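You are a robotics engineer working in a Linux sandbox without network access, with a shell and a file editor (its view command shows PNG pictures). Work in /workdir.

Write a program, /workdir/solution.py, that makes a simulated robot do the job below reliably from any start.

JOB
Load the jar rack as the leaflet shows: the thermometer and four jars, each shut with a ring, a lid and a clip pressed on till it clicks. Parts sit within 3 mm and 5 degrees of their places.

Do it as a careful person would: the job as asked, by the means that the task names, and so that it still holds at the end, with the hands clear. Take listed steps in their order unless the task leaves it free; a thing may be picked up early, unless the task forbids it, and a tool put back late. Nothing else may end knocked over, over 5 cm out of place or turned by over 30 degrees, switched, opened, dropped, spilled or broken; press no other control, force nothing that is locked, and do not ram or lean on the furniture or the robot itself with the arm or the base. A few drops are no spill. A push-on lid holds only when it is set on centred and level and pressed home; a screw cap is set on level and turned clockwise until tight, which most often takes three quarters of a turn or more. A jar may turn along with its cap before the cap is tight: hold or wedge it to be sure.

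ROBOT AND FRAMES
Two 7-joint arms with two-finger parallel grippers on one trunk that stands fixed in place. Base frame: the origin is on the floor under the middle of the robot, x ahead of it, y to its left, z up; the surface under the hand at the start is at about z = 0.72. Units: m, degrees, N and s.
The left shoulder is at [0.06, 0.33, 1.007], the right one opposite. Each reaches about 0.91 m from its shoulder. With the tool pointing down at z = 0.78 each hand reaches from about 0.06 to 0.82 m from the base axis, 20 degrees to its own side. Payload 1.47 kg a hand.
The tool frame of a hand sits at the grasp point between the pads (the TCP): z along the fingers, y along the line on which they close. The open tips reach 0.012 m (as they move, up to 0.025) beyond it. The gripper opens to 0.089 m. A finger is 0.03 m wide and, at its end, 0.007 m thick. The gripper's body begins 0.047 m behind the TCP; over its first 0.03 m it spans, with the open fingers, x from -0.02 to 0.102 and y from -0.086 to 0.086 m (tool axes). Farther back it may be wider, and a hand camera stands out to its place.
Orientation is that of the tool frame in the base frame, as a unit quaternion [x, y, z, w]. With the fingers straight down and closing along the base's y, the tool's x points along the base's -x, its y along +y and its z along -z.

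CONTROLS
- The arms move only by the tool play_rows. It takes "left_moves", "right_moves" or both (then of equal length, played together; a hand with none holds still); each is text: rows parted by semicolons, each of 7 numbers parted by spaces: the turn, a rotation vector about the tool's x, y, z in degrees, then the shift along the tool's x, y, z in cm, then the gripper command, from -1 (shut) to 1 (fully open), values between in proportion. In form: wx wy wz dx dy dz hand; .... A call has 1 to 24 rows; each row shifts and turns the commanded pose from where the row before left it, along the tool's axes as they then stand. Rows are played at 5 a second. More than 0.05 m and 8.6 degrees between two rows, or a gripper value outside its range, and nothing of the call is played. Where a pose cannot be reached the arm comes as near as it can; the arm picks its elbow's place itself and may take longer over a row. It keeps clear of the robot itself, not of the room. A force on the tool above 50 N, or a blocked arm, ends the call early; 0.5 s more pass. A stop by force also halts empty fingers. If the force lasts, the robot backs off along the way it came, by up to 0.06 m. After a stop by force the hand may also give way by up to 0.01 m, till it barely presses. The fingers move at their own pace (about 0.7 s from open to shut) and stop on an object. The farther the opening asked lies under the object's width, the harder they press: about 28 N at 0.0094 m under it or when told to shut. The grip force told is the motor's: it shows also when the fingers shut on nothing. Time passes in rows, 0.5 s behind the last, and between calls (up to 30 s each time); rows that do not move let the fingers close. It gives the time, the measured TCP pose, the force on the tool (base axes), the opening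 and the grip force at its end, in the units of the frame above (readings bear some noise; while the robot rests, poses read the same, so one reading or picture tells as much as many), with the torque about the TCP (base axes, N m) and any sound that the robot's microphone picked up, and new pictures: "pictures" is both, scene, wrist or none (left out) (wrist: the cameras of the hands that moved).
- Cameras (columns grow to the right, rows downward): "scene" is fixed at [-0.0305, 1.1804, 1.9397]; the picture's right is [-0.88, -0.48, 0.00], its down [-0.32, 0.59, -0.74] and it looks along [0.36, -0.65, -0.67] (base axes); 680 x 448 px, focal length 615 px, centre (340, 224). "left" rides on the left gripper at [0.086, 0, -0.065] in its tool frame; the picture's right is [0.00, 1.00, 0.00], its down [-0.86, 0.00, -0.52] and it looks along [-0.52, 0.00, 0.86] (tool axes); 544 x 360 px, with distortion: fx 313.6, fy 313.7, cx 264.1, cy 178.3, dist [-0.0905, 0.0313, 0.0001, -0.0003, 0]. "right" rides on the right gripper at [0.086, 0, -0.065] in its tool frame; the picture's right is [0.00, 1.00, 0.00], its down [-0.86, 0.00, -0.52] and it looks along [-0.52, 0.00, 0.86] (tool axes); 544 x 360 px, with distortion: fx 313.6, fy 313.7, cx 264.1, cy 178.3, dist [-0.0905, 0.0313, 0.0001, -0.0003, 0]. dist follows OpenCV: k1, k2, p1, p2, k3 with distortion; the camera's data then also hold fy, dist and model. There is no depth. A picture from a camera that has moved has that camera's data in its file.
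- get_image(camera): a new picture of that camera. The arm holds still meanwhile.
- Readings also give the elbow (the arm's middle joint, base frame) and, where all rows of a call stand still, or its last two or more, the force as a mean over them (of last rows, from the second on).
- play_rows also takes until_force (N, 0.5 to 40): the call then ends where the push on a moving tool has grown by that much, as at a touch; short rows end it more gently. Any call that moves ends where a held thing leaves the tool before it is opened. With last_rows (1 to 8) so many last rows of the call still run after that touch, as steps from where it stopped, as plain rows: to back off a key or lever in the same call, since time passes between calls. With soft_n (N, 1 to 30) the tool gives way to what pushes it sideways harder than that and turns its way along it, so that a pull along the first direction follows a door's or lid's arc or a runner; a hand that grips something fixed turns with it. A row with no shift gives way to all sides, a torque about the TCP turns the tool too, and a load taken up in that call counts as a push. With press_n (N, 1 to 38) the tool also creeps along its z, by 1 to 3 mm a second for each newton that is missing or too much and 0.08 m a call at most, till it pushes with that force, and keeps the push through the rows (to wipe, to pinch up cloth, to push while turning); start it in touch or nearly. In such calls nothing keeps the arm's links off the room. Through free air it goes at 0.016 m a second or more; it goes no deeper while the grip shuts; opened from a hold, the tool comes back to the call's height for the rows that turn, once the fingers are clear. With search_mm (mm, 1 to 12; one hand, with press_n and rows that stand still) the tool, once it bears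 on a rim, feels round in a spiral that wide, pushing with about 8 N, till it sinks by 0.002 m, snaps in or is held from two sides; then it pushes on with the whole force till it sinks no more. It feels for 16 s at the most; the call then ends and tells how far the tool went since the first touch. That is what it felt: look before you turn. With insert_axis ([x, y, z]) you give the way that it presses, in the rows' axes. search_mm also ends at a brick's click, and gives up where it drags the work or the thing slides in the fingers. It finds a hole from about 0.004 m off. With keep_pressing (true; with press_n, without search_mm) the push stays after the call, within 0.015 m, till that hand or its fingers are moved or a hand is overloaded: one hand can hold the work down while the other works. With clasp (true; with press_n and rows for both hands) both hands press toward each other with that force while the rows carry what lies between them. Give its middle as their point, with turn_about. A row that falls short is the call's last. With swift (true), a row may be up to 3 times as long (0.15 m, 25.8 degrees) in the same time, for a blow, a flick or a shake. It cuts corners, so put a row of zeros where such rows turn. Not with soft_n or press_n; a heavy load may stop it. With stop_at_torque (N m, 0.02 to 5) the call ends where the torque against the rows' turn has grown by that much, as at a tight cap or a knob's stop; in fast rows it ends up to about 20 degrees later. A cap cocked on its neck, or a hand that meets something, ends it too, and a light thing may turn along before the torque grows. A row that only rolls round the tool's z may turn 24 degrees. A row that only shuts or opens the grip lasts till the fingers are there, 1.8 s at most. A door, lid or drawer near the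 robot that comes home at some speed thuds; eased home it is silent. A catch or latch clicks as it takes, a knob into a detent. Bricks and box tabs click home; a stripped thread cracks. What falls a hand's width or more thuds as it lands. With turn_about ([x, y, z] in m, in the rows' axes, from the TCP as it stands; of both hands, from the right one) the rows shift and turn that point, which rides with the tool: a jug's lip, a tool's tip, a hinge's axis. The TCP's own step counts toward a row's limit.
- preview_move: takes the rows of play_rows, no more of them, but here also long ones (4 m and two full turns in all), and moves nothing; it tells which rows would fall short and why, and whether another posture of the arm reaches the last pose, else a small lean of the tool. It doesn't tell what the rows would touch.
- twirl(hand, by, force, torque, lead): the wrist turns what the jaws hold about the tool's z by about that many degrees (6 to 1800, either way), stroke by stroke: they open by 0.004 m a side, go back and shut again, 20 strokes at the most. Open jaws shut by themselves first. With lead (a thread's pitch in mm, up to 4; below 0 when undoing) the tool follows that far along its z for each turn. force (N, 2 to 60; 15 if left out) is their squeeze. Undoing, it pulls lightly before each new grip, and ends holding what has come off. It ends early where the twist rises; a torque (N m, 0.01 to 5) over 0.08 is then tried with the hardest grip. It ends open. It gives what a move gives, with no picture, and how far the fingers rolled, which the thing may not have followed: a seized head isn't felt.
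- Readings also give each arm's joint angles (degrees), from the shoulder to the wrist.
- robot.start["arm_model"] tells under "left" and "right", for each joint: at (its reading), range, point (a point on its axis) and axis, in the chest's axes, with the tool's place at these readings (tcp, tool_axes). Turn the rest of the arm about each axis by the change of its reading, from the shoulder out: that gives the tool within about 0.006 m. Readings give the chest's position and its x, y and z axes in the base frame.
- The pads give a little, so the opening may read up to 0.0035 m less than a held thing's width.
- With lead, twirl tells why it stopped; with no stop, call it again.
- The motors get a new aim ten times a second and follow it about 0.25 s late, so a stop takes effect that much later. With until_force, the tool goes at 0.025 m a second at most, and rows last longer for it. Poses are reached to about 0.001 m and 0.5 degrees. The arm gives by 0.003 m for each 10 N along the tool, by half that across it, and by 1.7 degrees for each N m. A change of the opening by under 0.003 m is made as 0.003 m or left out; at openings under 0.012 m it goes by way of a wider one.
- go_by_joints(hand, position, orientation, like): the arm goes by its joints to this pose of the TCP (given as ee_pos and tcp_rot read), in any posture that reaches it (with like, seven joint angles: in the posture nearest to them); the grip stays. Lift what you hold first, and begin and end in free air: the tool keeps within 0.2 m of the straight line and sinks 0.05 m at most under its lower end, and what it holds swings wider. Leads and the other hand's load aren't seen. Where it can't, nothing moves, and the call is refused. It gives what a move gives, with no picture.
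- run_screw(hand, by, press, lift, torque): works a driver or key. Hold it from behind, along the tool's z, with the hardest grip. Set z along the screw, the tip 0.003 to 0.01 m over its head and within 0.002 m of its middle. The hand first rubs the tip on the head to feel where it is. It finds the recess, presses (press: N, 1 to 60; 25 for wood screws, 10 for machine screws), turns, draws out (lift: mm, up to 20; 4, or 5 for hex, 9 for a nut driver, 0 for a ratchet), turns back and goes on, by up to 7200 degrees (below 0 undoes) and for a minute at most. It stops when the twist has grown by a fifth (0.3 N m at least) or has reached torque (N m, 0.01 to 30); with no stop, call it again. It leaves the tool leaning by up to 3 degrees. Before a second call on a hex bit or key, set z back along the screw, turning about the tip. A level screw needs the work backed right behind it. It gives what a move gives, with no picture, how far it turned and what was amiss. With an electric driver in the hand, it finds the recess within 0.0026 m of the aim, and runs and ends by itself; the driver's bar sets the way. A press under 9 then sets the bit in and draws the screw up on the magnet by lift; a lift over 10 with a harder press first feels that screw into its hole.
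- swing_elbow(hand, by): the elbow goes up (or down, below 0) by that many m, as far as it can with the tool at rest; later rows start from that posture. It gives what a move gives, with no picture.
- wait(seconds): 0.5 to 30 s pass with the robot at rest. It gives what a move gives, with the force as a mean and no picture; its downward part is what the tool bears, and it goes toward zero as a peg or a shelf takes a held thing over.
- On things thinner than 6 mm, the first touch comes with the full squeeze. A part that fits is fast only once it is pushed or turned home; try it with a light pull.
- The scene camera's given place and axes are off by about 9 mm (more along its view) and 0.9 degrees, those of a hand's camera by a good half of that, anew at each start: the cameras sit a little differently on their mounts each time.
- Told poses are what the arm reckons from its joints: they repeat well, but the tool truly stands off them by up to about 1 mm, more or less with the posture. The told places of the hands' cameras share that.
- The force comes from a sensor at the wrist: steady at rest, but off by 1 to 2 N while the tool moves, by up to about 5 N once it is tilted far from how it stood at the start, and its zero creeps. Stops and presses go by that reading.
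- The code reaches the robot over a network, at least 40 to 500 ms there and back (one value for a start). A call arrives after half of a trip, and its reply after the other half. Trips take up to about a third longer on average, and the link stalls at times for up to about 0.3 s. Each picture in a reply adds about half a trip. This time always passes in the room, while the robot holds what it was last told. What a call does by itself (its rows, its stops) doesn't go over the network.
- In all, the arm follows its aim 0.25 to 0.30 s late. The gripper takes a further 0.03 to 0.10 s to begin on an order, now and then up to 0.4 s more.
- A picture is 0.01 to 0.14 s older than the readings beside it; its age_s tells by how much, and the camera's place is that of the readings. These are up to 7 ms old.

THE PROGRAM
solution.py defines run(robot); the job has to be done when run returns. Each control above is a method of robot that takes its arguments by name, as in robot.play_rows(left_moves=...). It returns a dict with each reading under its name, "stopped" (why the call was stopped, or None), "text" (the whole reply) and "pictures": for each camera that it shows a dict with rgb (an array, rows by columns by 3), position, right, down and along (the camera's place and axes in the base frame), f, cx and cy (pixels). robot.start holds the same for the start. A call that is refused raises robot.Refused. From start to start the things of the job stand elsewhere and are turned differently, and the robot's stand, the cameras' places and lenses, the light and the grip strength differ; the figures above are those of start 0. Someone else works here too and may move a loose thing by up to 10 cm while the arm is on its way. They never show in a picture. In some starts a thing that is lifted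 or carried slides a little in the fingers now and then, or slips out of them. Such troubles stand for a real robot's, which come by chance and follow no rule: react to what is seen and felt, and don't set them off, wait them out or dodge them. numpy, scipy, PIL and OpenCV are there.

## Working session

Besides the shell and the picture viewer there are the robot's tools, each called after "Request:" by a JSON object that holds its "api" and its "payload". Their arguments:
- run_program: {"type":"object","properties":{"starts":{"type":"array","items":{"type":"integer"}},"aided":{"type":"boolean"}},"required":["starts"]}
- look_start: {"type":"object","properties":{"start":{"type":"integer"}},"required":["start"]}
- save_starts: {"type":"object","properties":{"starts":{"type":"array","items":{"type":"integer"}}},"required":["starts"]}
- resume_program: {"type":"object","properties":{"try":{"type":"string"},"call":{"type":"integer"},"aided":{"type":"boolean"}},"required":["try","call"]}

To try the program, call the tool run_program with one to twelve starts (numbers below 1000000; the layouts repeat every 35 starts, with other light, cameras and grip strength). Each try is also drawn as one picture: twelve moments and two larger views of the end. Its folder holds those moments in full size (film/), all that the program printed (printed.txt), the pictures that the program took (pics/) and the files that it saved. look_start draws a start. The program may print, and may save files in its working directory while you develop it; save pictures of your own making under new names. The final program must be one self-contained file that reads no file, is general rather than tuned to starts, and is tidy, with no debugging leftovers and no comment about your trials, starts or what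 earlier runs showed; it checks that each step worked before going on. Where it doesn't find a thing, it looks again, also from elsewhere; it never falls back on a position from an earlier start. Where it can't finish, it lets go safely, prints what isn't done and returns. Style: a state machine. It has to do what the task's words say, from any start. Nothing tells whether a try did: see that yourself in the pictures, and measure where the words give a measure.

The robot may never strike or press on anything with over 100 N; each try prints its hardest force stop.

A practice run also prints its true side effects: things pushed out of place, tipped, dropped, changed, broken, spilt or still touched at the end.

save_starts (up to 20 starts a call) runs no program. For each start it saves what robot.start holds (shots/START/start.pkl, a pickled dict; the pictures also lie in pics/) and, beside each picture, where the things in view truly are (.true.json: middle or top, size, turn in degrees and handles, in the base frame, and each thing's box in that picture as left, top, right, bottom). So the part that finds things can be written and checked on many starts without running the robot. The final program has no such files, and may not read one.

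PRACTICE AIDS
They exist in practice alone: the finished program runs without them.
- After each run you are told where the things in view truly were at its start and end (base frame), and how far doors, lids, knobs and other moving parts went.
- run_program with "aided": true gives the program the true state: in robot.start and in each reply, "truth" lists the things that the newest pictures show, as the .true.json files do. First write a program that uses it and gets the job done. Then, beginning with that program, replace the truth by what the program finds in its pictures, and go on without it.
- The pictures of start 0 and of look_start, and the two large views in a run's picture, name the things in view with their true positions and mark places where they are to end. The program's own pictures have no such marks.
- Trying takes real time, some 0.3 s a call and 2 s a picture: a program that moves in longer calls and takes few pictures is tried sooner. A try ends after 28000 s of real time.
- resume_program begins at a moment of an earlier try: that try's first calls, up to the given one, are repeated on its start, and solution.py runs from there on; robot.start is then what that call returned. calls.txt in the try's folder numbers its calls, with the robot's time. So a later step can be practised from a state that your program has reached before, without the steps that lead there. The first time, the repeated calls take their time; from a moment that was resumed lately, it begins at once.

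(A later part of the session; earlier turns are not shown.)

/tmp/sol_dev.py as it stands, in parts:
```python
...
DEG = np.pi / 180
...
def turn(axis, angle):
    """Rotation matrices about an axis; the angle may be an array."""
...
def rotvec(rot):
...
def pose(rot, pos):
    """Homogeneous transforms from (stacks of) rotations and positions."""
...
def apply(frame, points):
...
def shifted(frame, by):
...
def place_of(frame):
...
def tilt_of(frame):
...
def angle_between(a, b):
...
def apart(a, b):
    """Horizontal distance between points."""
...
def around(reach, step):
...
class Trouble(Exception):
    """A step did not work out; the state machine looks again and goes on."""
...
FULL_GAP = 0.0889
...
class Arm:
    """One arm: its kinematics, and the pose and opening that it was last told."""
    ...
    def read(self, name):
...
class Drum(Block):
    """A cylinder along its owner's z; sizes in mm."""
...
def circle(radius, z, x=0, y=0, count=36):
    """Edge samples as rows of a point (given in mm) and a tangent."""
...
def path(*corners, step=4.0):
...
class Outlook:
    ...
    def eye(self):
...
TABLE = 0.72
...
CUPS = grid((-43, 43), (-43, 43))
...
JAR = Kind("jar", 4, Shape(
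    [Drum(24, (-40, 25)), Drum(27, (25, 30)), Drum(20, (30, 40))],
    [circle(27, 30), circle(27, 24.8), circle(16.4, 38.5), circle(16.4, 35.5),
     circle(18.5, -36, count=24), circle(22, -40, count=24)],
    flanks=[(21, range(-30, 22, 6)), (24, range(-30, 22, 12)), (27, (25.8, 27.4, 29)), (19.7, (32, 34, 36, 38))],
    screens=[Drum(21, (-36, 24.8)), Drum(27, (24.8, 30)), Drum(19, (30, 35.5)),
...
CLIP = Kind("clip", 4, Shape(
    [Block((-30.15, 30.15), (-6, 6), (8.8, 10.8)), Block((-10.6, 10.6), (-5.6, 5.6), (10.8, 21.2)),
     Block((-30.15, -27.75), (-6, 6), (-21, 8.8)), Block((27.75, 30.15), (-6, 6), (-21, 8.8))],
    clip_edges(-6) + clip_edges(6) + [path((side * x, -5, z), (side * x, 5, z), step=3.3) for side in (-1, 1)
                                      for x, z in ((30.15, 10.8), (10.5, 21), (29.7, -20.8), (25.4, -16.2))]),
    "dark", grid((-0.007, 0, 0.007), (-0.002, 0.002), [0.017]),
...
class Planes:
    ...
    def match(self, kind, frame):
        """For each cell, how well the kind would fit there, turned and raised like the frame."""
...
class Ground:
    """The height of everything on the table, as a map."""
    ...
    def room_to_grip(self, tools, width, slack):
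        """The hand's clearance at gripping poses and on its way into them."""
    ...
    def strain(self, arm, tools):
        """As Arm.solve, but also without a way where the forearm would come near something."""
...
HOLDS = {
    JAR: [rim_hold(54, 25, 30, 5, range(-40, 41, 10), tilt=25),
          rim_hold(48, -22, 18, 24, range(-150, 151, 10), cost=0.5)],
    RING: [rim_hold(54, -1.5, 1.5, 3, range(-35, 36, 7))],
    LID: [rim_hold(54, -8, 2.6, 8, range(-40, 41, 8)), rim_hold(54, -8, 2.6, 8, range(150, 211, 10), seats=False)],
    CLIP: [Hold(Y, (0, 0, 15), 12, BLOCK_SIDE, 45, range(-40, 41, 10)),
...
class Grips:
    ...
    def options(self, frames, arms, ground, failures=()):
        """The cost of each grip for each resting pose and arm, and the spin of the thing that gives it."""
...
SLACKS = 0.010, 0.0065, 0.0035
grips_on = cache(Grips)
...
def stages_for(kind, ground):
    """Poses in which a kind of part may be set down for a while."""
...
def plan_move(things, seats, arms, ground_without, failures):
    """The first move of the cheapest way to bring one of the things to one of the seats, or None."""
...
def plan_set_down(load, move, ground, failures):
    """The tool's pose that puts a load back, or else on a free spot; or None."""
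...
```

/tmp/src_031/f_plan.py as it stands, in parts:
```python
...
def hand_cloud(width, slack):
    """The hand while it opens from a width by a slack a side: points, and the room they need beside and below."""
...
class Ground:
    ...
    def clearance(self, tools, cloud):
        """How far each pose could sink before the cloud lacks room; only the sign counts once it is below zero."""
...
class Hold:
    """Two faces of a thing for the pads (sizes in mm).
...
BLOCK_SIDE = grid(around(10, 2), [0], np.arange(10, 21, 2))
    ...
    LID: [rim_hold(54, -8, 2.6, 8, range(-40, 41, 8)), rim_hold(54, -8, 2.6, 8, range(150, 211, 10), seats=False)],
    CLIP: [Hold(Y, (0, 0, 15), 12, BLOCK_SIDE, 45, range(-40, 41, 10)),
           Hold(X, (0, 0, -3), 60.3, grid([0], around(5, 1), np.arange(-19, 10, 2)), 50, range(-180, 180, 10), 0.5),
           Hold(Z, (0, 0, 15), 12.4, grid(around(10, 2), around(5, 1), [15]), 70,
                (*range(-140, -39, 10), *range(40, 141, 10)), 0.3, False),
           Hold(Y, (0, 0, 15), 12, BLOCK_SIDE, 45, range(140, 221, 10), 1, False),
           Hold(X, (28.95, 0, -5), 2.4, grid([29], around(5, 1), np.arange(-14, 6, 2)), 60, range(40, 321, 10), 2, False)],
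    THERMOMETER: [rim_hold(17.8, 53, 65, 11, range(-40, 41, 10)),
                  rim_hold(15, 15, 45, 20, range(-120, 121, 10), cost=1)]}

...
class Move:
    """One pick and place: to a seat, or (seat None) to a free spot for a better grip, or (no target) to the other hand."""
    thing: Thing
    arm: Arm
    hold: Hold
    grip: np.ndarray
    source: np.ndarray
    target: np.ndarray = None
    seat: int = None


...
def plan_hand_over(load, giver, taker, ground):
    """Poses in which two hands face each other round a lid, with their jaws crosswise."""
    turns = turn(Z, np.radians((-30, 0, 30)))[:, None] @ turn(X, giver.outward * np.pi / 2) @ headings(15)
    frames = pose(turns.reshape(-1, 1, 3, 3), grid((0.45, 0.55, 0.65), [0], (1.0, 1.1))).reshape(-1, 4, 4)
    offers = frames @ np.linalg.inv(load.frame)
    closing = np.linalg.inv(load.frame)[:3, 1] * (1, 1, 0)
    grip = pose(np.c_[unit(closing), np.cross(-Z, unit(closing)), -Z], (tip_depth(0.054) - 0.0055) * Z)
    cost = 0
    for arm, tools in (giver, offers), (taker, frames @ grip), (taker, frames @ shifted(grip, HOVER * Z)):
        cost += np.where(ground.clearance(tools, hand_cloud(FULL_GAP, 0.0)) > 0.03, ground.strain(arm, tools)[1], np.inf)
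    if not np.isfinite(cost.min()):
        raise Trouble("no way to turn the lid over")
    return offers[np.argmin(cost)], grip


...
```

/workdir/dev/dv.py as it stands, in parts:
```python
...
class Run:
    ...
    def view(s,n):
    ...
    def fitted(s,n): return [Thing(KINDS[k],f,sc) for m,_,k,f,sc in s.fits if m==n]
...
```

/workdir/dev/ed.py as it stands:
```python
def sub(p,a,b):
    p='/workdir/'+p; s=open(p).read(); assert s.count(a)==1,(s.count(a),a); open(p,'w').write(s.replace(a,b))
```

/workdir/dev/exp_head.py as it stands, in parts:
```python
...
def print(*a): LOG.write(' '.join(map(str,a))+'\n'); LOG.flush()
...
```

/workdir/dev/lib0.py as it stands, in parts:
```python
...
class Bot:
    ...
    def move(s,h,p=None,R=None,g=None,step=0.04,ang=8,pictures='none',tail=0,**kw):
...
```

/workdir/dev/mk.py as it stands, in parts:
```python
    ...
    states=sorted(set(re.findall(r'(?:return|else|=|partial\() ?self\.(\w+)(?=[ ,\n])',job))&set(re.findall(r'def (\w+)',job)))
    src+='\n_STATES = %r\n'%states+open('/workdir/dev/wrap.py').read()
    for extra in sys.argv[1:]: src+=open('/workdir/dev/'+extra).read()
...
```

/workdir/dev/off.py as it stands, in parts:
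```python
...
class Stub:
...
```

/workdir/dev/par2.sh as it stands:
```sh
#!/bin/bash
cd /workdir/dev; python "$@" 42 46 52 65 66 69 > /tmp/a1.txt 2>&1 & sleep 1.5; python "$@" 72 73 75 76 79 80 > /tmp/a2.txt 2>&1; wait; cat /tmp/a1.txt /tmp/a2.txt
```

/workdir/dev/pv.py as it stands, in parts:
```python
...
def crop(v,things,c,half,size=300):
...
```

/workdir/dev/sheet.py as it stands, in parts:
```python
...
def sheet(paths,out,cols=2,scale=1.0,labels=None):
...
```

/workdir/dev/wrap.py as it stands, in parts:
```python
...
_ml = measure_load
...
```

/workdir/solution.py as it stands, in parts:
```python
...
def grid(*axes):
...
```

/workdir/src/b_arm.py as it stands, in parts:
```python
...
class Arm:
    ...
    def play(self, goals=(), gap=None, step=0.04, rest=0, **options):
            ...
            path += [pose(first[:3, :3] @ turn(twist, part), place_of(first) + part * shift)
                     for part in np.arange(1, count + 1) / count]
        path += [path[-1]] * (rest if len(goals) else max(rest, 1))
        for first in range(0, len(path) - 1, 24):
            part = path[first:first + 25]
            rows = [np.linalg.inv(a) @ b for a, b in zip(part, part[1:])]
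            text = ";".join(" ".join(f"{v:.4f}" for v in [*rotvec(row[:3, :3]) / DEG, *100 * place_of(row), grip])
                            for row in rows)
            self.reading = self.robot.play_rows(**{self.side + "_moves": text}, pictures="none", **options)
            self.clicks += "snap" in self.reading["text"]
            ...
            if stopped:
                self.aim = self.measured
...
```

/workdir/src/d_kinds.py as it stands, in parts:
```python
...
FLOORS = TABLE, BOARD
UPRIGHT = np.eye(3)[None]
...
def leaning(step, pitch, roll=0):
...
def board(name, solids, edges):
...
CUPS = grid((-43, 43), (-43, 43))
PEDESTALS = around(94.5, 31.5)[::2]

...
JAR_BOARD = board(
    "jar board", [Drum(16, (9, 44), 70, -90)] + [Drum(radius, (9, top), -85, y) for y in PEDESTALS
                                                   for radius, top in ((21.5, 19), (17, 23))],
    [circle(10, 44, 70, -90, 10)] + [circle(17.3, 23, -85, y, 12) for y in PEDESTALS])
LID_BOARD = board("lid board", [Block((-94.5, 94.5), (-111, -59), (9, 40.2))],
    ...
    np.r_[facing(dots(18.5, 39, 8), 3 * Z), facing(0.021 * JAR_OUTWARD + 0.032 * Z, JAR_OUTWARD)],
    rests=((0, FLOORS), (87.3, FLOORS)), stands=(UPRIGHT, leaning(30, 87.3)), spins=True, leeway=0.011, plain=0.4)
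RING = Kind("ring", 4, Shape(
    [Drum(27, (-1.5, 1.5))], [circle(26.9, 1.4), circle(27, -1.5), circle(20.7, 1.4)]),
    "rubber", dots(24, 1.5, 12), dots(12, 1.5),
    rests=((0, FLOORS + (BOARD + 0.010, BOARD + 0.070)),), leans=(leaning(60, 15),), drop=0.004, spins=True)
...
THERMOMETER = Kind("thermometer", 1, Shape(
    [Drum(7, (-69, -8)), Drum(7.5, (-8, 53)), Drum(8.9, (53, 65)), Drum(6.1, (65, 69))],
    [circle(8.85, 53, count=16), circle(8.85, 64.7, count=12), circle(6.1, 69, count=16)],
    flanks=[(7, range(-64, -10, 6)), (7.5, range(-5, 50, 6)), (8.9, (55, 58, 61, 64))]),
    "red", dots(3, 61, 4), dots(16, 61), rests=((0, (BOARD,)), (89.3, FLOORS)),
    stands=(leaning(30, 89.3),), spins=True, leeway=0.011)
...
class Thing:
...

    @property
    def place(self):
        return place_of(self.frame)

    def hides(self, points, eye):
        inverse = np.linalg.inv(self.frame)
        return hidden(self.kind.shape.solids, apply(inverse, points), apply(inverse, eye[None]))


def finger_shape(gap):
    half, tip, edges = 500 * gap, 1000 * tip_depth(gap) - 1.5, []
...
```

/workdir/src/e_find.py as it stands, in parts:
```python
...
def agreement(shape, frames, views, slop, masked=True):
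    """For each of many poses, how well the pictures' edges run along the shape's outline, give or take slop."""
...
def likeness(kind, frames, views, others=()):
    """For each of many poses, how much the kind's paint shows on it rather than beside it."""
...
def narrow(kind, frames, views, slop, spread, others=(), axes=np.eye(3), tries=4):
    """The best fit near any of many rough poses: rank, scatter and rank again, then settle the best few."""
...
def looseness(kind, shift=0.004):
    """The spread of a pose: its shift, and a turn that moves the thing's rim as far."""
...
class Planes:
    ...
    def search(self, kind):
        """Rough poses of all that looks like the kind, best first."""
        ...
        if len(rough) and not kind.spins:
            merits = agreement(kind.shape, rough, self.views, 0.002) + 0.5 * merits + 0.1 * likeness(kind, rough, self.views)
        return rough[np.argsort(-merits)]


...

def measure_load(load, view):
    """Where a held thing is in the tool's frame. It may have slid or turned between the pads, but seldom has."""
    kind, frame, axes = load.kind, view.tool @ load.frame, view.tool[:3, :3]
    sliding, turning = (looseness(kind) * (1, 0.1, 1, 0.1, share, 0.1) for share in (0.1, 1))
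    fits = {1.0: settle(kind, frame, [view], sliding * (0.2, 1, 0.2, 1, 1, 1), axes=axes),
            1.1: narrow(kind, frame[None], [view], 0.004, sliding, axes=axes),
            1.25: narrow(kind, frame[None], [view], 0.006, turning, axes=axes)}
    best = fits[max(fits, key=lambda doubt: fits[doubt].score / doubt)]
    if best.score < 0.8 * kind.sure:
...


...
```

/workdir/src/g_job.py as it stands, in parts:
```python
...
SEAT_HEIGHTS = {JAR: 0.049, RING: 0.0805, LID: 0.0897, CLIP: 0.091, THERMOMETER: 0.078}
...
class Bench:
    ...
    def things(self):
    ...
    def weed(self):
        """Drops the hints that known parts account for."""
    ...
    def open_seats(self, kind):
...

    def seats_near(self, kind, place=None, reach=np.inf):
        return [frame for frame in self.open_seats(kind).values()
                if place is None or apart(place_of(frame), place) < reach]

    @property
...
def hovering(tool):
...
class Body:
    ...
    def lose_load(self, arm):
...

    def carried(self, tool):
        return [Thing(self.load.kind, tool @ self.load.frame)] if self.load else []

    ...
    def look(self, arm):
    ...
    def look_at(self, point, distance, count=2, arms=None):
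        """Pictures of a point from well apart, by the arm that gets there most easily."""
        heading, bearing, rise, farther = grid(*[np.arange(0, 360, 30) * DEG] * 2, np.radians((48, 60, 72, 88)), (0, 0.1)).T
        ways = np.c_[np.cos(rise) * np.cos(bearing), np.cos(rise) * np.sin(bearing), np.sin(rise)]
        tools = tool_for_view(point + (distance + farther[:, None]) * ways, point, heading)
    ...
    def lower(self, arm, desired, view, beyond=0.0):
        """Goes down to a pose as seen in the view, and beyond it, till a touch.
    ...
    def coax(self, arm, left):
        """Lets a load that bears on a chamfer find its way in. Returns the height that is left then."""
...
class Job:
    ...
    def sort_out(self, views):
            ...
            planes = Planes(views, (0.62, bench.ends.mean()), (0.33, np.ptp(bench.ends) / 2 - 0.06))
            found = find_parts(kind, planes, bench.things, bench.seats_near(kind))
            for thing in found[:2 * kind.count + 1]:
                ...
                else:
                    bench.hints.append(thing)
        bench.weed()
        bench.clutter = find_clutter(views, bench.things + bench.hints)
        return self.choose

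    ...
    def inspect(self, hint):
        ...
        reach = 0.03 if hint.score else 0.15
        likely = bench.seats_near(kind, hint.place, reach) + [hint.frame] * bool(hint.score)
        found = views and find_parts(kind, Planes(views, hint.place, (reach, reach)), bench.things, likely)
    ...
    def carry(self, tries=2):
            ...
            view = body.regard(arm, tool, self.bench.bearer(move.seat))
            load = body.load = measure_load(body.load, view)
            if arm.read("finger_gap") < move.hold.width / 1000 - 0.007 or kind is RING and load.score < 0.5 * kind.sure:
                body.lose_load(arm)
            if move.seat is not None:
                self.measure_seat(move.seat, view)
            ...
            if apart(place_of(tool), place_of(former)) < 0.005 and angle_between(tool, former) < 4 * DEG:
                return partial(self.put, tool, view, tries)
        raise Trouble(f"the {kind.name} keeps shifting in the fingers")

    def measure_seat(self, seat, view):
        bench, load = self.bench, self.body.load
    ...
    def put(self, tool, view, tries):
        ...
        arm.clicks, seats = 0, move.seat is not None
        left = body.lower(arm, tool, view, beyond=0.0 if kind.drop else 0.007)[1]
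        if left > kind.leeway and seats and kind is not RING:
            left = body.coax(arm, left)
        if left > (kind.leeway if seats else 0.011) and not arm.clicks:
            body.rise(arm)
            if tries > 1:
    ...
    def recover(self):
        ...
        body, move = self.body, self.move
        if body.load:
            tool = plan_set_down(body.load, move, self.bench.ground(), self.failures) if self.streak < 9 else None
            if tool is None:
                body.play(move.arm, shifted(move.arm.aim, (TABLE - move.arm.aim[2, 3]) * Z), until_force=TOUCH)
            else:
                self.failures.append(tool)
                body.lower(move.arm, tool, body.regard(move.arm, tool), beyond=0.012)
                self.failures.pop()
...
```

View /workdir/out/a.png

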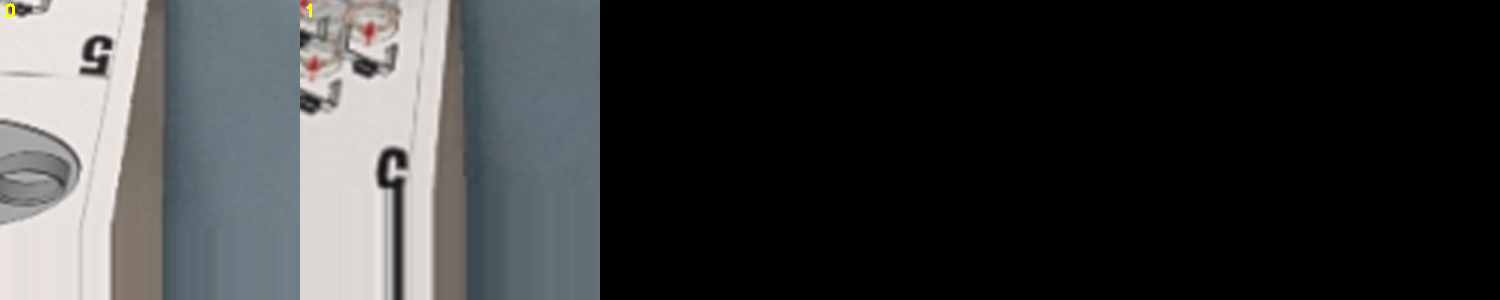

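```bash
cd /workdir; python - <<'E'
import sys; sys.path.insert(0,'dev')
from ed import sub
sub('src/e_find.py','''            merits = agreement(kind.shape, rough, self.views, 0.002) + 0.5 * merits + 0.1 * likeness(kind, rough, self.views)
''','''            merits = merits + agreement(kind.shape, rough, self.views, 0.002)
''')
sub('src/g_job.py','''    def seats_near(self, kind, place=None, reach=np.inf):
        return [frame for frame in self.open_seats(kind).values()
                if place is None or apart(place_of(frame), place) < reach]
''','''    @property
    def holder(self):
        """Where the thermometer stands on its board."""
        return self.furniture[JAR_BOARD].frame @ pose(np.eye(3), np.r_[HOLDER / 1000, SEAT_HEIGHTS[THERMOMETER]])

    def likely(self, kind, place=0 * Z, reach=np.inf):
        """The poses near a place that are made for a kind of part."""
        frames = [*self.open_seats(kind).values()] + [self.holder] * (kind is THERMOMETER)
        return [frame for frame in frames if apart(place_of(frame), place) < reach]
''')
sub('src/g_job.py','bench.seats_near(kind))','bench.likely(kind))')
sub('src/g_job.py','bench.seats_near(kind, hint.place, reach)','bench.likely(kind, hint.place, reach)')
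sub('src/g_job.py','''                    bench.hints.append(thing)
        bench.weed()
''','''                    bench.hints.append(thing)
        bench.hints.append(Thing(THERMOMETER, bench.holder, THERMOMETER.sure))
        bench.weed()
''')
sub('src/d_kinds.py','PEDESTALS = around','HOLDER = np.array([70, -90])\nPEDESTALS = around')
sub('src/d_kinds.py','Drum(16, (9, 44), 70, -90)]','Drum(16, (9, 44), *HOLDER)]')
sub('src/d_kinds.py','circle(10, 44, 70, -90, 10)','circle(10, 44, *HOLDER, 10)')
E
python - <<'E'
import re,glob,collections
S=collections.defaultdict(list)
for f in sorted(glob.glob('/workdir/runs/02[15]_*/log.txt')+glob.glob('/workdir/runs/03*/log.txt')):
    L=open(f).read().split('\n')
    for i,l in enumerate(L):
        if l.startswith('    load'):
            sc=[float(re.search(r'narrow (\w+) (\S+)',x).group(2)) for x in L[i-2:i] if 'narrow' in x]; k=re.search(r'narrow (\w+)',L[i-1]).group(1)
            S[k].append((max(sc),f[14:25],i))
for k,v in S.items(): v.sort(); print(k,len(v),'median',v[len(v)//2][0],v[:9])
E
```

```text
jar 156 median 0.6 [(0.14, '031_start65', 204), (0.22, '031_start80', 214), (0.23, '031_start65', 91), (0.25, '031_start66', 57), (0.26, '025_start60', 155), (0.28, '025_start60', 165), (0.28, '031_start66', 62), (0.28, '031_start69', 83), (0.29, '021_start43', 119)]
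ring 85 median 0.63 [(0.04, '031_start80', 426), (0.04, '031_start80', 481), (0.05, '025_start43', 188), (0.05, '025_start59', 145), (0.49, '025_start47', 264), (0.52, '031_start52', 280), (0.54, '021_start43', 257), (0.56, '025_start47', 216), (0.56, '025_start47', 240)]
lid 80 median 0.51 [(0.18, '021_start42', 274), (0.2, '021_start42', 282), (0.31, '021_start59', 286), (0.38, '025_start47', 299), (0.38, '031_start75', 421), (0.39, '025_start60', 559), (0.42, '031_start46', 287), (0.43, '021_start59', 293), (0.43, '031_start52', 362)]
clip 135 median 0.63 [(0.12, '031_start69', 753), (0.18, '025_start43', 704), (0.22, '031_start69', 690), (0.23, '031_start69', 708), (0.24, '021_start35', 584), (0.25, '021_start35', 578), (0.25, '021_start36', 468), (0.29, '021_start36', 462), (0.31, '021_start36', 449)]
therm 17 median 0.55 [(0.47, '021_start36', 636), (0.5, '021_start42', 598), (0.5, '031_start79', 677), (0.51, '025_start43', 820), (0.54, '021_start35', 613), (0.54, '025_start47', 655), (0.54, '031_start52', 609), (0.55, '031_start66', 685), (0.55, '031_start75', 687)]
```

```bash
cd /workdir; f(){ sed -n "$2,$3p" runs/$1/log.txt | grep -v ^CHOOSE | sed -E 's/ cpu=[0-9]+| t=[0-9]+//g; s/stopped in row [0-9]+ \(\w+ hand\): /!/; s/play_rows //; s/the force on the tool changed/touch/; s/narrow //; s/ +/ /g' | cut -c1-150; }; f 031_start66 44 80; f 031_start69 78 86; f 025_start60 150 168; grep -n "look" runs/031_start80/log.txt | awk -F: '$1>205 && $1<215';  grep -n "look" runs/031_start65/log.txt | awk -F: '($1>195 && $1<205) || ($1>84 && $1<92)'
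```

```text
 find_parts jar 0.61 (813.1 458.0 745.8) t87.3 ERR [ 0.1 -0. 0.8] t87 y-88.0
 refit jar 0.61 (813.1 458.0 745.8) t87.3 ERR [0.1 0. 0.8] t87 y-88.0
 MOVE jar 0.70 (716.3 372.7 769.0) t0.0 ERR [-0.7 -0.3 -0. ] t0 y-1.0 left hold 0 0>0 seat 2 [635. 93.1 769. ] t0 held [-0. 0. 45.5]
GRASP #44
 #46 look left [ 4 43 -13 70 9 68 47]
 jar 0.63 (716.8 372.6 769.0) t0.0 ERR [-0.2 -0.4 -0. ] t0 y-1.0
 #49 [717.2 372.2 815.6] F [-0.1 0. 0.1] gap 74.4/74.00 0.00N 
 left 0.0 
 #50 [717.2 372.2 815.5] F [-0.4 0.2 0.3] gap 54.0/44.50 24.10N 
CARRY #51
 #53 look left [ 33 34 -14 84 9 63 110]
 jar 0.20 (635.9 94.9 830.7) t0.5
 jar 0.25 (636.0 94.5 829.2) t13.9
 load [ 0.9 0.4 54.9] change [0.9 0.4 9.5] [-0.6 14.1 0. ]
 rack 0.43 (584.1 59.8 720.0) t0.0 y78.3 ERR [ 0.1 -0.2 -31. ] t0 y-102.0
 #55 look left [ 26 30 -10 91 22 57 98]
 jar 0.28 (635.5 94.0 838.7) t0.5
 jar 0.28 (635.4 94.8 839.0) t0.9
 load [ 1.2 0.5 54.7] change [ 0.3 0.1 -0.2] [-0.2 0.2 0. ]
 rack 0.32 (584.1 59.7 720.0) t0.0 y78.5 ERR [ 0.1 -0.3 -31. ] t0 y-102.0
PUT #55
 #56 [635.5 105.8 893.5] F [ 0.1 0.1 -2.8] gap 54.0/44.50 24.80N 
 #57 [634.5 106.1 815.5] F [ 0. -0.2 -2.8] gap 54.0/44.50 25.30N 
 left -8.3 
VERIFY #60
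 #62 look left [ 25 30 -10 92 23 56 97]
 jar 0.10 (631.8 98.5 769.0) t0.0
 jar 0.17 (625.8 93.7 771.6) t4.3
 TROUBLE the jar does not lie as it should
RECOVER #62
INSPECT #62
 #64 look left [ 33 34 -15 86 8 62 107]
 #66 look left [ 30 39 -1 78 -14 65 28]
INSPECT #66
 left -0.2 
 #79 [625.8 515.5 815.3] F [-0.1 0.1 0.3] gap 54.1/44.50 23.50N 
CARRY #80
 #82 look left [ 0 27 14 95 -7 58 28]
 jar 0.28 (635.2 212.4 838.2) t0.4 ERR [ 0.2 -0.6 0.2] t1 y-61.0
 jar 0.27 (635.6 212.4 838.3) t0.6 ERR [ 0.6 -0.6 0.3] t1 y-61.0
 load [ 0.4 -0. 45.7] change [ 0.4 -0. 0.2] [ 0. -0. -0.]
 rack 0.58 (601.2 161.8 720.0) t0.0 y102.1 ERR [ 0.2 -1.2 -31. ] t0 y12.0
PUT #82
 jar 0.31 (413.1 -161.1 814.9) t94.1 ERR [3.1 0.9 1.9] t88 y115.0
 load [ 5.2 -0. 18.1] change [ 3.3 -0. 0.5] [-0.3 -6.8 0.8]
 #141 [ 397.9 -170.2 828.2] F [ 0.4 0.2 -1.5] gap 47.5/38.50 23.60N 
 #142 look left [ 65 37 1 90 -35 61 116]
 jar 0.26 (409.9 -163.1 813.9) t87.1 ERR [2.9 0.9 1.9] t81 y103.0
 jar 0.26 (409.9 -163.1 814.1) t87.0 ERR [2.9 0.9 2.1] t81 y103.0
 load [ 5.2 0.1 18.2] change [-0. 0.1 0.1] [ 0.1 0. -0.1]
PUT #142
 #143 [ 398.4 -170.6 828.5] F [ 0.5 0.3 -1.4] gap 47.5/38.50 23.60N 
 #144 [ 398.4 -170.2 765.6] F [ 0.3 0.1 -1.3] gap 47.5/38.50 23.30N !touch
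 left 5.4 touch
CARRY #145
 #146 [ 398.4 -170.5 829.4] F [ 0.3 -0.2 -1.4] gap 47.5/38.50 23.40N 
 #147 look left [ 63 37 2 90 -35 61 116]
 jar 0.26 (410.8 -163.9 815.2) t87.9 ERR [3.8 1.1 2.2] t82 y105.0
 jar 0.28 (409.7 -164.4 817.4) t91.0 ERR [2.7 0.6 4.4] t82 y105.0
 load [ 5.1 0.1 18.3] change [-0.1 -0. 0.1] [-0. -0.2 0. ]
PUT #147
 #148 [ 397.4 -170. 829.5] F [ 0.1 0. -1.5] gap 47.5/38.50 23.40N 
206:  #147 look left [ 25  58 -22  61  40  46 133]
212:  #155 look left [ 43  46  10  74 -27  88 -31]
89:  #78 look right [-17  42  51  87 -34  68 -53]
202:  #161 look right [  2  34  24  87 -15  63 -79]
```

```bash
cd /workdir; dev/r <<'E'
ims=[]
for name,n in (('031_start66',53),('031_start66',55),('031_start66',62),('031_start69',82),('031_start80',155),('031_start65',78),('031_start65',161),('025_start60',142)):
    r=Run(name); v=r.view(n); f=[t for t in r.fitted(n) if t.kind is JAR][-1:]
    ims.append(crop(v,f,f[0].place,.075,380))
sheet(ims,'out/a.png',4)
E
dev/lg 031_start66 62 90 "F \[" | head -30
```

```text
 #62 look left [25 30 -10 92 23 56 97]
 jar 0.10 (631.8 98.5 769.0) t0.0
 jar 0.17 (625.8 93.7 771.6) t4.3
 TROUBLE the jar does not lie as it should
RECOVER #62
INSPECT #62
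 #64 look left [33 34 -15 86 8 62 107]
 #66 look left [30 39 -1 78 -14 65 28]
INSPECT #66
 #68 look left [19 43 2 67 -2 69 21]
 #70 look left [29 38 9 80 -26 63 -23]
 MOVE jar 0.74 (609.6 332.8 769.0) t0.0 ERR [-0.4 -0.2 -0.] t0 y101.0 left hold 0 0>0 seat 3 [550.5 110.5 769.] t0 held [-0. 0. 45.5]
GRASP #70
 #72 look left [13 20 -15 105 6 56 70]
 jar 0.64 (609.9 332.5 769.0) t0.0 ERR [-0.1 -0.5 -0.] t0 y101.0
 left 0.4
CARRY #77
 #79 look left [33 18 -10 108 4 54 130]
 jar 0.59 (549.6 112.0 838.5) t0.4 ERR [-0.4 0. -0.5] t0 y134.0
 jar 0.59 (549.7 112.5 838.7) t0.5 ERR [-0.3 0.5 -0.3] t0 y134.0
 load [0.6 -0.1 45.8] change [0.6 -0.1 0.4] [0.3 -0.1 -0.]
 rack 0.29 (583.7 59.6 720.0) t0.0 y78.1 ERR [-0.3 -0.4 -31.] t0 y-102.0
PUT #79
 left -0.1 touch
VERIFY #84
 #86 look left [33 18 -10 108 3 54 131]
 jar 0.64 (550.6 110.3 769.0) t0.0 ERR [-0.4 0.3 -0.] t0 y134.0
 jar 0.67 (550.7 110.4 768.5) t0.6 ERR [-0.3 0.4 -0.5] t0 y134.0
 MOVE jar 0.71 (621.4 414.6 769.0) t0.0 ERR [-0.6 -0.4 -0.] t0 y-90.0 left hold 0 0>0 seat 2 [634.6 92.9 769.] t0 held [-0. 0. 45.5]
GRASP #86
```

View /workdir/out/a.png

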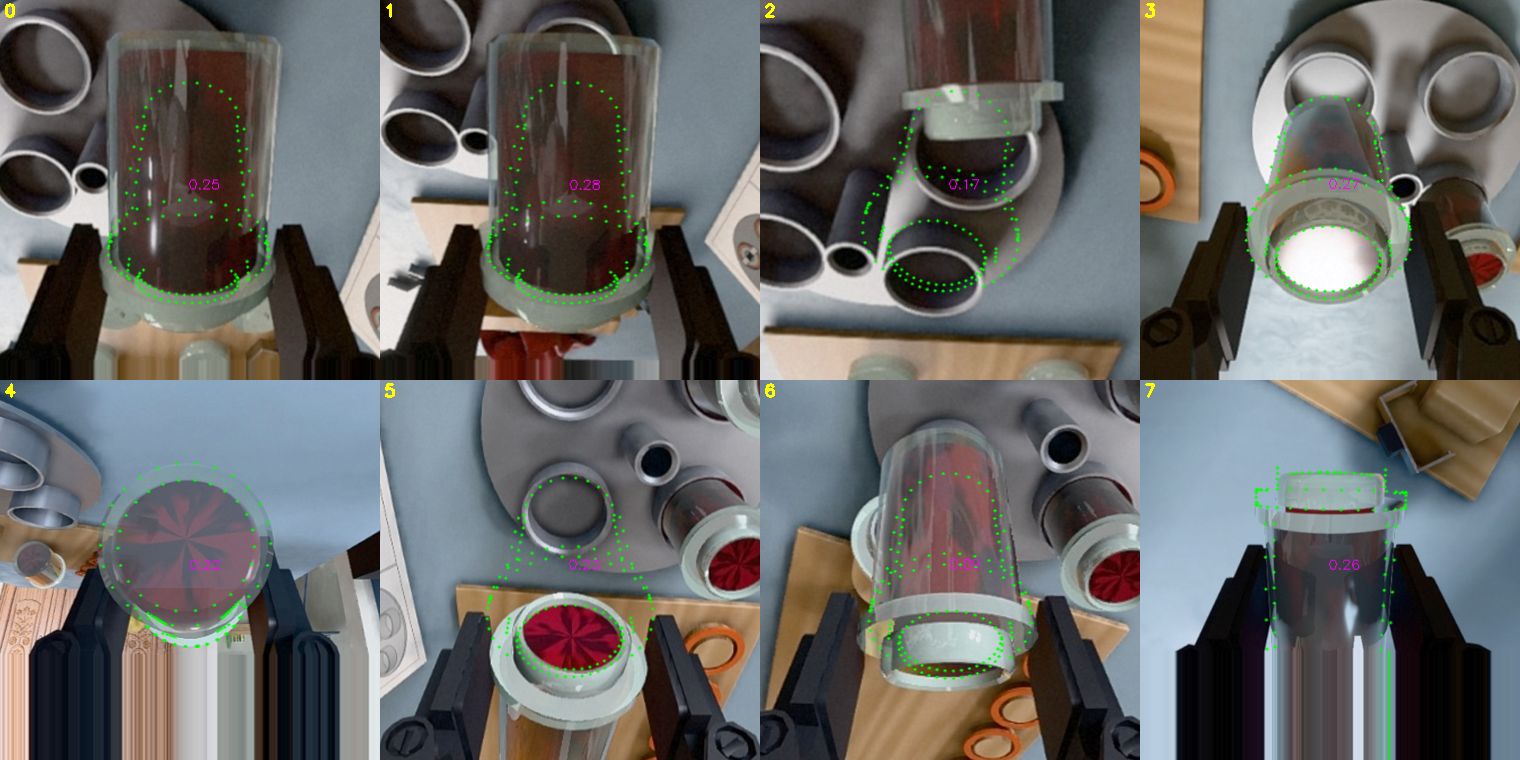

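```bash
cd /workdir; python - <<'E'
import sys; sys.path.insert(0,'dev')
from ed import sub
sub('src/e_find.py','''def measure_load(load, view):
    """Where a held thing is in the tool's frame. It may have slid or turned between the pads, but seldom has."""
    kind, frame, axes = load.kind, view.tool @ load.frame, view.tool[:3, :3]
    sliding, turning = (looseness(kind) * (1, 0.1, 1, 0.1, share, 0.1) for share in (0.1, 1))
''','''def measure_load(load, view, hold):
    """Where a held thing is in the tool's frame. It may have slid or turned between the pads, but seldom has."""
    kind, frame, axes = load.kind, view.tool @ load.frame, view.tool[:3, :3]
    sliding, turning = (looseness(kind) * (1, 0.1, 1, 0.1, share, 0.1) for share in (0.1, 1))
    pivot = pose(axes, apply(frame, np.array([hold.middle]) / 1000)[0])
    swung = pivot @ pose(turn(Y, around(110, 5) * DEG), 0 * Z) @ np.linalg.inv(pivot) @ frame
''')
sub('src/e_find.py','''            1.25: narrow(kind, frame[None], [view], 0.006, turning, axes=axes)}
''','''            1.25: narrow(kind, frame[None], [view], 0.006, turning, axes=axes),
            1.4: narrow(kind, swung, [view], 0.006, turning, axes=axes)}
''')
sub('src/d_kinds.py','''    rests=((0, FLOORS), (87.3, FLOORS)), stands=(UPRIGHT, leaning(30, 87.3)), spins=True, leeway=0.011, plain=0.4)''',
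'''    rests=((0, FLOORS), (87.3, FLOORS)), leans=[leaning(20, pitch) for pitch in (25, 50, 70, 105)],
    stands=(UPRIGHT, leaning(30, 87.3)), spins=True, leeway=0.011, plain=0.4)''')
sub('src/g_job.py','''            load = body.load = measure_load(body.load, view)
            if arm.read("finger_gap") < move.hold.width / 1000 - 0.007 or kind is RING and load.score < 0.5 * kind.sure:
                body.lose_load(arm)
''','''            load = body.check_load(arm, view, move.hold)
''')
sub('src/g_job.py','''                return partial(self.put, tool, view, tries)
''','''                return partial(self.put, tool, view, tries)
            if angle_between(tool, move.target @ move.grip) > 15 * DEG and not body.has_room(arm, tool, move.hold):
                raise Trouble(f"the {kind.name} has turned in the fingers")
''')
sub('src/g_job.py','''    def carried(self, tool):
''','''    def check_load(self, arm, view, hold):
        """Measures the load anew. Where the fingers' opening cannot tell that it is there, the picture has to."""
        load = self.load = measure_load(self.load, view, hold)
        unfelt = load.kind is RING or hold.width < 7
        if arm.read("finger_gap") < hold.width / 1000 - 0.007 or unfelt and load.score < 0.6 * load.kind.sure:
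            self.lose_load(arm)
        return load

    def has_room(self, arm, tool, hold):
        ground = self.bench.ground()
        return (ground.room_to_grip(shifted(tool, 0.004 * Z)[None], hold.width / 1000, SLACKS[-1])[0] > 0
                and np.isfinite(ground.strain(arm, hovering(tool)[None])[1][0]))

    def carried(self, tool):
''')
sub('src/g_job.py','''        left = body.lower(arm, tool, view, beyond=0.0 if kind.drop else 0.007)[1]
        if left > kind.leeway and seats and kind is not RING:
            left = body.coax(arm, left)
        if left > (kind.leeway if seats else 0.011) and not arm.clicks:
''','''        touched, left = body.lower(arm, tool, view, beyond=0.0 if kind.drop else 0.008)
        if left > kind.leeway and seats and kind is not RING:
            left = body.coax(arm, left)
        if (left > (kind.leeway if seats else 0.011) or not (touched or kind.drop)) and not arm.clicks:
''')
sub('src/g_job.py','''        if body.load:
            tool = plan_set_down(body.load, move, self.bench.ground(), self.failures) if self.streak < 9 else None
''','''        if body.load:
            load = body.check_load(move.arm, body.look(move.arm), move.hold)
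            tool = plan_set_down(load, move, self.bench.ground(), self.failures) if self.streak < 9 else None
''')
sub('src/g_job.py','beyond=0.012)','beyond=0.025)')
sub('dev/wrap.py','''def measure_load(load, view):
    r = _ml(load, view)''','''def measure_load(load, view, hold):
    r = _ml(load, view, hold)''')
E
dev/r <<'E'
from types import SimpleNamespace as N
ims=[]
for name,n in (('031_start66',53),('031_start66',55),('031_start69',82),('031_start80',155),('031_start65',78),('031_start65',161),('025_start60',142),('031_start66',79)):
    r=Run(name); v=r.view(n); l=r.load(n); t0=time.time(); m=measure_load(l,v,HOLDS[JAR][name=='025_start60'])
    print(name,n,round(m.score,2),1000*m.place,rotvec(m.frame[:3,:3]@l.frame[:3,:3].T)/DEG,round(time.time()-t0,2))
    f=Thing(JAR,v.tool@m.frame,m.score); ims.append(crop(v,[f],f.place,.075,300))
sheet(ims,'out/a.png',4)
E
```

```text
031_start66 53 0.39 [25.2  0.3 29. ] [-0.9 66.9  0. ] 0.34
031_start66 55 0.34 [26.2  0.4 32.1] [-0.2 82.8 -0.9] 0.34
031_start69 82 0.27 [ 0.4  0.  45.6] [-0.  0. -0.] 0.34
031_start80 155 0.22 [ 2.3  0.  15.9] [0. 0. 0.] 0.35
031_start65 78 0.51 [-27.4   0.6  23.4] [  1.  -81.6   0. ] 0.35
031_start65 161 0.49 [12.6 -0.9 45.5] [ 1.3 29.8 -0. ] 0.34
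025_start60 142 0.25 [ 5.2  0.1 18.1] [ 0.1 -0.  -0.3] 0.34
031_start66 79 0.58 [ 0.7 -0.1 45.8] [ 0.2 -0.1 -0. ] 0.35
```

View /workdir/out/a.png

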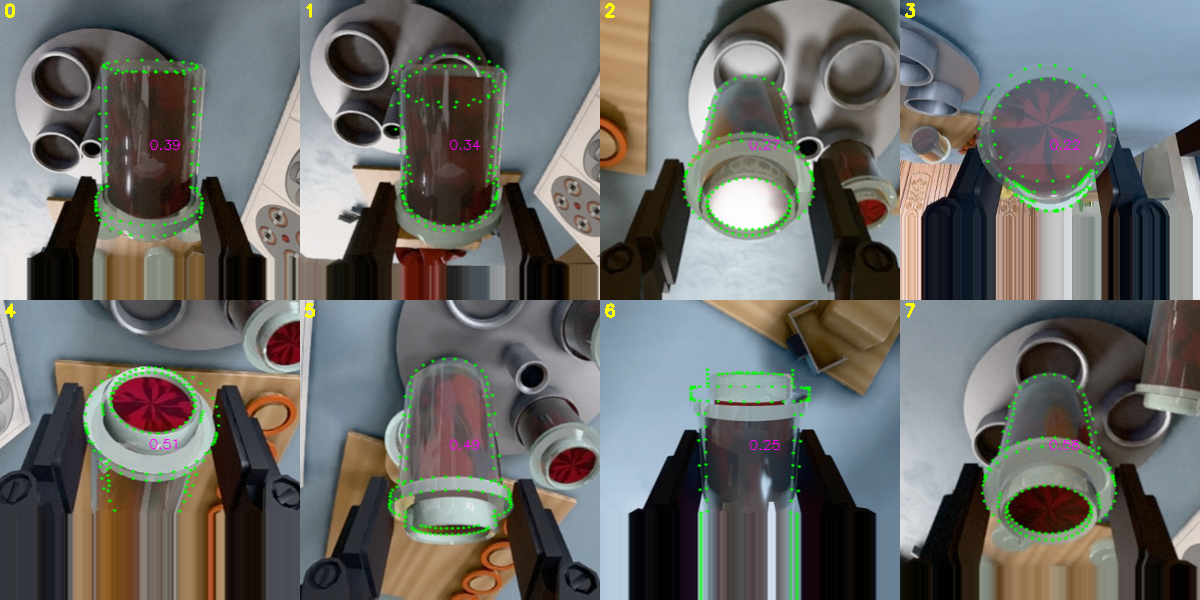

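```bash
cd /workdir; cat > dev/t13.py <<'E'
from dv import *
import re
for s in sys.argv[1:]:
    r=Run('031_start'+s); hold=0; n=None; cnt=0
    for l in open(r.dir+'/log.txt'):
        m=re.search(r'MOVE .* hold (\d)',l)
        if m: hold=int(m.group(1))
        m=re.match(r'  #(\d+) look',l)
        if m: n=int(m.group(1))
        if l.startswith('    load'):
            ld=r.load(n); new=measure_load(ld,r.view(n),HOLDS[ld.kind][hold]); a=angle_between(new.frame,ld.frame)/DEG; cnt+=1
            if a>6 or new.score<.25: print(s,n,ld.kind.name,hold,'%.2f turned %.0f'%(new.score,a),'| was',re.sub(' +',' ',l.split('change')[1].strip()))
    print(s,cnt,'loads')
E
dev/par2.sh t13.py
```

```text
42 19 loads
46 20 loads
52 139 jar 1 0.61 turned 7 | was [-2.8 -0. 1.3] [-0. -6.2 0. ]
52 22 loads
65 78 jar 0 0.51 turned 82 | was [0. 0. 0.] [0. 0. 0.]
65 113 jar 0 0.37 turned 19 | was [ 6. -0.3 0.8] [-0.3 18.7 0.1]
65 161 jar 0 0.49 turned 30 | was [0. 0. 0.] [0. 0. 0.]
65 207 jar 0 0.61 turned 21 | was [-9.9 0.1 -1.8] [ 0.3 -21.3 0. ]
65 257 jar 0 0.65 turned 18 | was [-8.4 0.2 -1.5] [ -0.5 -18.4 -0. ]
65 308 jar 0 0.64 turned 20 | was [-8.7 -0.1 -1.1] [ 0.3 -20. 0. ]
65 18 loads
66 53 jar 0 0.39 turned 67 | was [0.9 0.4 9.5] [-0.6 14.1 0. ]
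66 55 jar 0 0.34 turned 83 | was [ 0.3 0.1 -0.2] [-0.2 0.2 0. ]
66 23 loads
69 536 clip 1 0.21 turned 0 | was [0. 0. 0.] [0. 0. 0.]
69 548 clip 1 0.26 turned 30 | was [0. 0. 0.] [0. 0. 0.]
69 585 clip 4 0.10 turned 0 | was [0. 0. 0.] [0. 0. 0.]
69 19 loads
72 20 loads
73 19 loads
75 19 loads
76 18 loads
79 23 loads
80 76 jar 0 0.71 turned 51 | was [-5.6 0.4 -0.7] [ 0.1 -18. 0. ]
80 118 jar 0 0.68 turned 15 | was [-6.9 0.2 -1.3] [ -0.4 -14.6 -0.1]
80 136 jar 0 0.63 turned 20 | was [ 7.8 -0.2 2.9] [ 0.3 19.4 0.1]
80 155 jar 1 0.22 turned 0 | was [0. 0. 0.] [0. 0. 0.]
80 323 ring 0 0.05 turned 0 | was [0. 0. 0.] [0. 0. 0.]
80 372 ring 0 0.04 turned 0 | was [0. 0. 0.] [0. 0. 0.]
80 11 loads
```

```bash
cd /workdir; grep -n "class Stub" -A8 dev/*.py | head -20; dev/r <<'E'
r=Run('031_start69'); things=[t for t in r.things(366) if t.kind is not CLIP]; f=pickle.load(open('/tmp/updown.pkl','rb'))
rob=Stub(35); arms=[Arm(rob,s) for s in ('left','right')]
clip=Thing(CLIP,f); rack=things[0].frame
seats={i:pose(rack[:3,:3],apply(rack,np.r_[CUPS[i]/1000,.091][None])[0]) for i in range(4)}
for k in range(3):
    m=plan_move([clip],seats,arms,lambda w:Ground(TABLE,things+[clip]*(w is not clip)),[])
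    if not m: print(None); break
    print(m.arm.side,HOLDS[CLIP].index(m.hold),m.seat,1000*place_of(m.target),tilt_of(m.target)/DEG,(m.source@m.grip)[:3,2],(m.target@m.grip)[:3,2],1000*place_of(np.linalg.inv(m.grip)))
    if m.seat is not None: break
    clip=Thing(CLIP,m.target)
E
```

```text
dev/off.py:5:class Stub:
dev/off.py-6-    def __init__(s,n=0): s.start=pickle.load(open(f'/workdir/shots/{n}/start.pkl','rb'))
right 4 None [554.  -43.5 735. ] 89.99999999999999 [ 0.5 -0.1 -0.9] [-0.4  0.8 -0.5] [ -9.5 -28.9  24.8]
right 1 3 [550.8 195.9 811. ] 0.008283783368431928 [ 0.4 -0.7 -0.6] [ 0.6  0.1 -0.8] [-5.9  0.  24.5]
```

```bash
cd /workdir; dev/r <<'E'
r=Run('031_start69'); things=[t for t in r.things(366) if t.kind is not CLIP]; f=pickle.load(open('/tmp/updown.pkl','rb'))
rob=Stub(35); arms=[Arm(rob,s) for s in ('left','right')]
G=grips_on(CLIP); g=Ground(TABLE,things)
picks=G.options(f[None],arms,g)[0][0]; st=stages_for(CLIP,g); more=G.options(st,arms,g)[0]; ly=tilt_of(st)>1
for h in range(5):
    w=G.hold==h
    if not np.isfinite(picks[:,w]).any(): print(h,'none'); continue
    tot=(picks+more[ly].min(0)+G.cost)[:,w]; print(h,'pick',(picks+G.cost)[:,w].min().round(2),'with stage',tot.min().round(2))
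    ang=np.round(np.arctan2(G.tools[w][:,1,2],G.tools[w][:,2,2])/DEG)
    if h==1: print(sorted(set(ang[np.isfinite(picks[:,w]).any(0)])), sorted(set(ang[np.isfinite(more[ly].min(0)[:,w]).any(0)])),sorted(set(ang)))
E
```

```text
0 none
1 pick 0.56 with stage 3.95
[np.float64(-50.0), np.float64(-40.0), np.float64(-30.0), np.float64(-20.0), np.float64(-10.0), np.float64(10.0), np.float64(20.0), np.float64(30.0), np.float64(40.0), np.float64(50.0)] [np.float64(-150.0), np.float64(-140.0), np.float64(-130.0), np.float64(-120.0), np.float64(-110.0), np.float64(-100.0), np.float64(-90.0), np.float64(-80.0), np.float64(-70.0), np.float64(-60.0), np.float64(-50.0), np.float64(-40.0), np.float64(-30.0), np.float64(30.0), np.float64(40.0), np.float64(50.0), np.float64(60.0), np.float64(70.0), np.float64(80.0), np.float64(90.0), np.float64(100.0), np.float64(110.0), np.float64(120.0), np.float64(130.0), np.float64(140.0), np.float64(150.0)] [np.float64(-170.0), np.float64(-160.0), np.float64(-150.0), np.float64(-140.0), np.float64(-130.0), np.float64(-120.0), np.float64(-110.0), np.float64(-100.0), np.float64(-90.0), np.float64(-80.0), np.float64(-70.0), np.float64(-60.0), np.float64(-50.0), np.float64(-40.0), np.float64(-30.0), np.float64(-20.0), np.float64(-10.0), np.float64(-0.0), np.float64(10.0), np.float64(20.0), np.float64(30.0), np.float64(40.0), np.float64(50.0), np.float64(60.0), np.float64(70.0), np.float64(80.0), np.float64(90.0), np.float64(100.0), np.float64(110.0), np.float64(120.0), np.float64(130.0), np.float64(140.0), np.float64(150.0), np.float64(160.0), np.float64(170.0), np.float64(180.0)]
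2 none
3 pick 3.09 with stage inf
4 pick 2.04 with stage 3.85
```

```bash
cd /workdir; python - <<'E'
import sys; sys.path.insert(0,'dev')
from ed import sub
sub('src/f_plan.py','''    CLIP: [Hold(Y, (0, 0, 15), 12, BLOCK_SIDE, 45, range(-40, 41, 10)),
           Hold(X, (0, 0, -3), 60.3, grid([0], around(5, 1), np.arange(-19, 10, 2)), 50, range(-180, 180, 10), 0.5),
           Hold(Z, (0, 0, 15), 12.4, grid(around(10, 2), around(5, 1), [15]), 70,
                (*range(-140, -39, 10), *range(40, 141, 10)), 0.3, False),
           Hold(Y, (0, 0, 15), 12, BLOCK_SIDE, 45, range(140, 221, 10), 1, False),
           Hold(X, (28.95, 0, -5), 2.4, grid([29], around(5, 1), np.arange(-14, 6, 2)), 60, range(40, 321, 10), 2, False)],
''','''    CLIP: [Hold(Y, (0, 0, 15), 12, BLOCK_SIDE, 45, range(-40, 41, 10)),
           Hold(X, (0, 0, -3), 60.3, grid([0], around(5, 1), np.arange(-19, 10, 2)), 50, range(-180, 180, 10), 0.5),
           Hold(Z, (0, 0, 15), 12.4, grid(around(10, 2), around(5, 1), [15]), 70,
                (*range(-140, -39, 10), *range(40, 141, 10)), cost=0.3, seats=False),
           Hold(Y, (0, 0, 15), 12, BLOCK_SIDE, 45, range(140, 221, 10), cost=1, seats=False),
           Hold(X, (28.95, 0, -5), 2.4, grid([29], around(5, 1), np.arange(-14, 6, 2)), 60, range(40, 321, 10),
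                cost=3.5, seats=False)],
''')
E
cat dev/mk.py; python dev/mk.py final; awk 'length>120 {print FILENAME": "FNR": "length}' src/*.py; python - <<'E'
import ast,re,collections
s=open('/workdir/solution.py').read(); t=ast.parse(s)
names=[]
for n in ast.walk(t):
    if isinstance(n,(ast.FunctionDef,ast.ClassDef)): names.append(n.name)
    if isinstance(n,(ast.Import,ast.ImportFrom)): names+= [a.asname or a.name for a in n.names]
for n in t.body:
    if isinstance(n,ast.Assign):
        names+=[x.id for x in ast.walk(n.targets[0]) if isinstance(x,ast.Name)]
print([n for n in set(names) if len(re.findall(r'\b%s\b'%n,s))<2])
E
python -m pyflakes solution.py 2>&1 | head -3
```

```text
# mk.py [final] : builds solution.py
import sys,glob,re
src=''.join(open(p).read() for p in sorted(glob.glob('/workdir/src/[a-z]_*.py')))
if sys.argv[1:2]!=['final']:
    job=src[src.index('class Job'):]
    states=sorted(set(re.findall(r'(?:return|else|=|partial\() ?self\.(\w+)(?=[ ,\n])',job))&set(re.findall(r'def (\w+)',job)))
    src+='\n_STATES = %r\n'%states+open('/workdir/dev/wrap.py').read()
    for extra in sys.argv[1:]: src+=open('/workdir/dev/'+extra).read()
    print(states)
open('/workdir/solution.py','w').write(src); compile(src,'s','exec')
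src/f_plan.py: 233: 123
src/f_plan.py: 303: 121
src/g_job.py: 247: 124
[]
python3.13: No module named pyflakes
```

```bash
cd /workdir; python - <<'E'
import sys; sys.path.insert(0,'dev')
from ed import sub
sub('src/f_plan.py','''    """One pick and place: to a seat, or (seat None) to a free spot for a better grip, or (no target) to the other hand."""''',
'''    """One pick and place: to a seat, to a free spot for a better grip (no seat), or to the other hand (no target)."""''')
sub('src/f_plan.py','''        cost += np.where(ground.clearance(tools, hand_cloud(FULL_GAP, 0.0)) > 0.03, ground.strain(arm, tools)[1], np.inf)
''','''        clear = ground.clearance(tools, hand_cloud(FULL_GAP, 0.0)) > 0.03
        cost += np.where(clear, ground.strain(arm, tools)[1], np.inf)
''')
sub('src/g_job.py','''        heading, bearing, rise, farther = grid(*[np.arange(0, 360, 30) * DEG] * 2, np.radians((48, 60, 72, 88)), (0, 0.1)).T
''','''        compass = np.arange(0, 360, 30) * DEG
        heading, bearing, rise, farther = grid(compass, compass, np.radians((48, 60, 72, 88)), (0, 0.1)).T
''')
E
python dev/mk.py; cp -r src /tmp/src_032
```

```text
['carry', 'choose', 'comb', 'finish', 'grasp', 'hand_over', 'inspect', 'press_home', 'put', 'recover', 'sort_out', 'survey', 'verify']
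```

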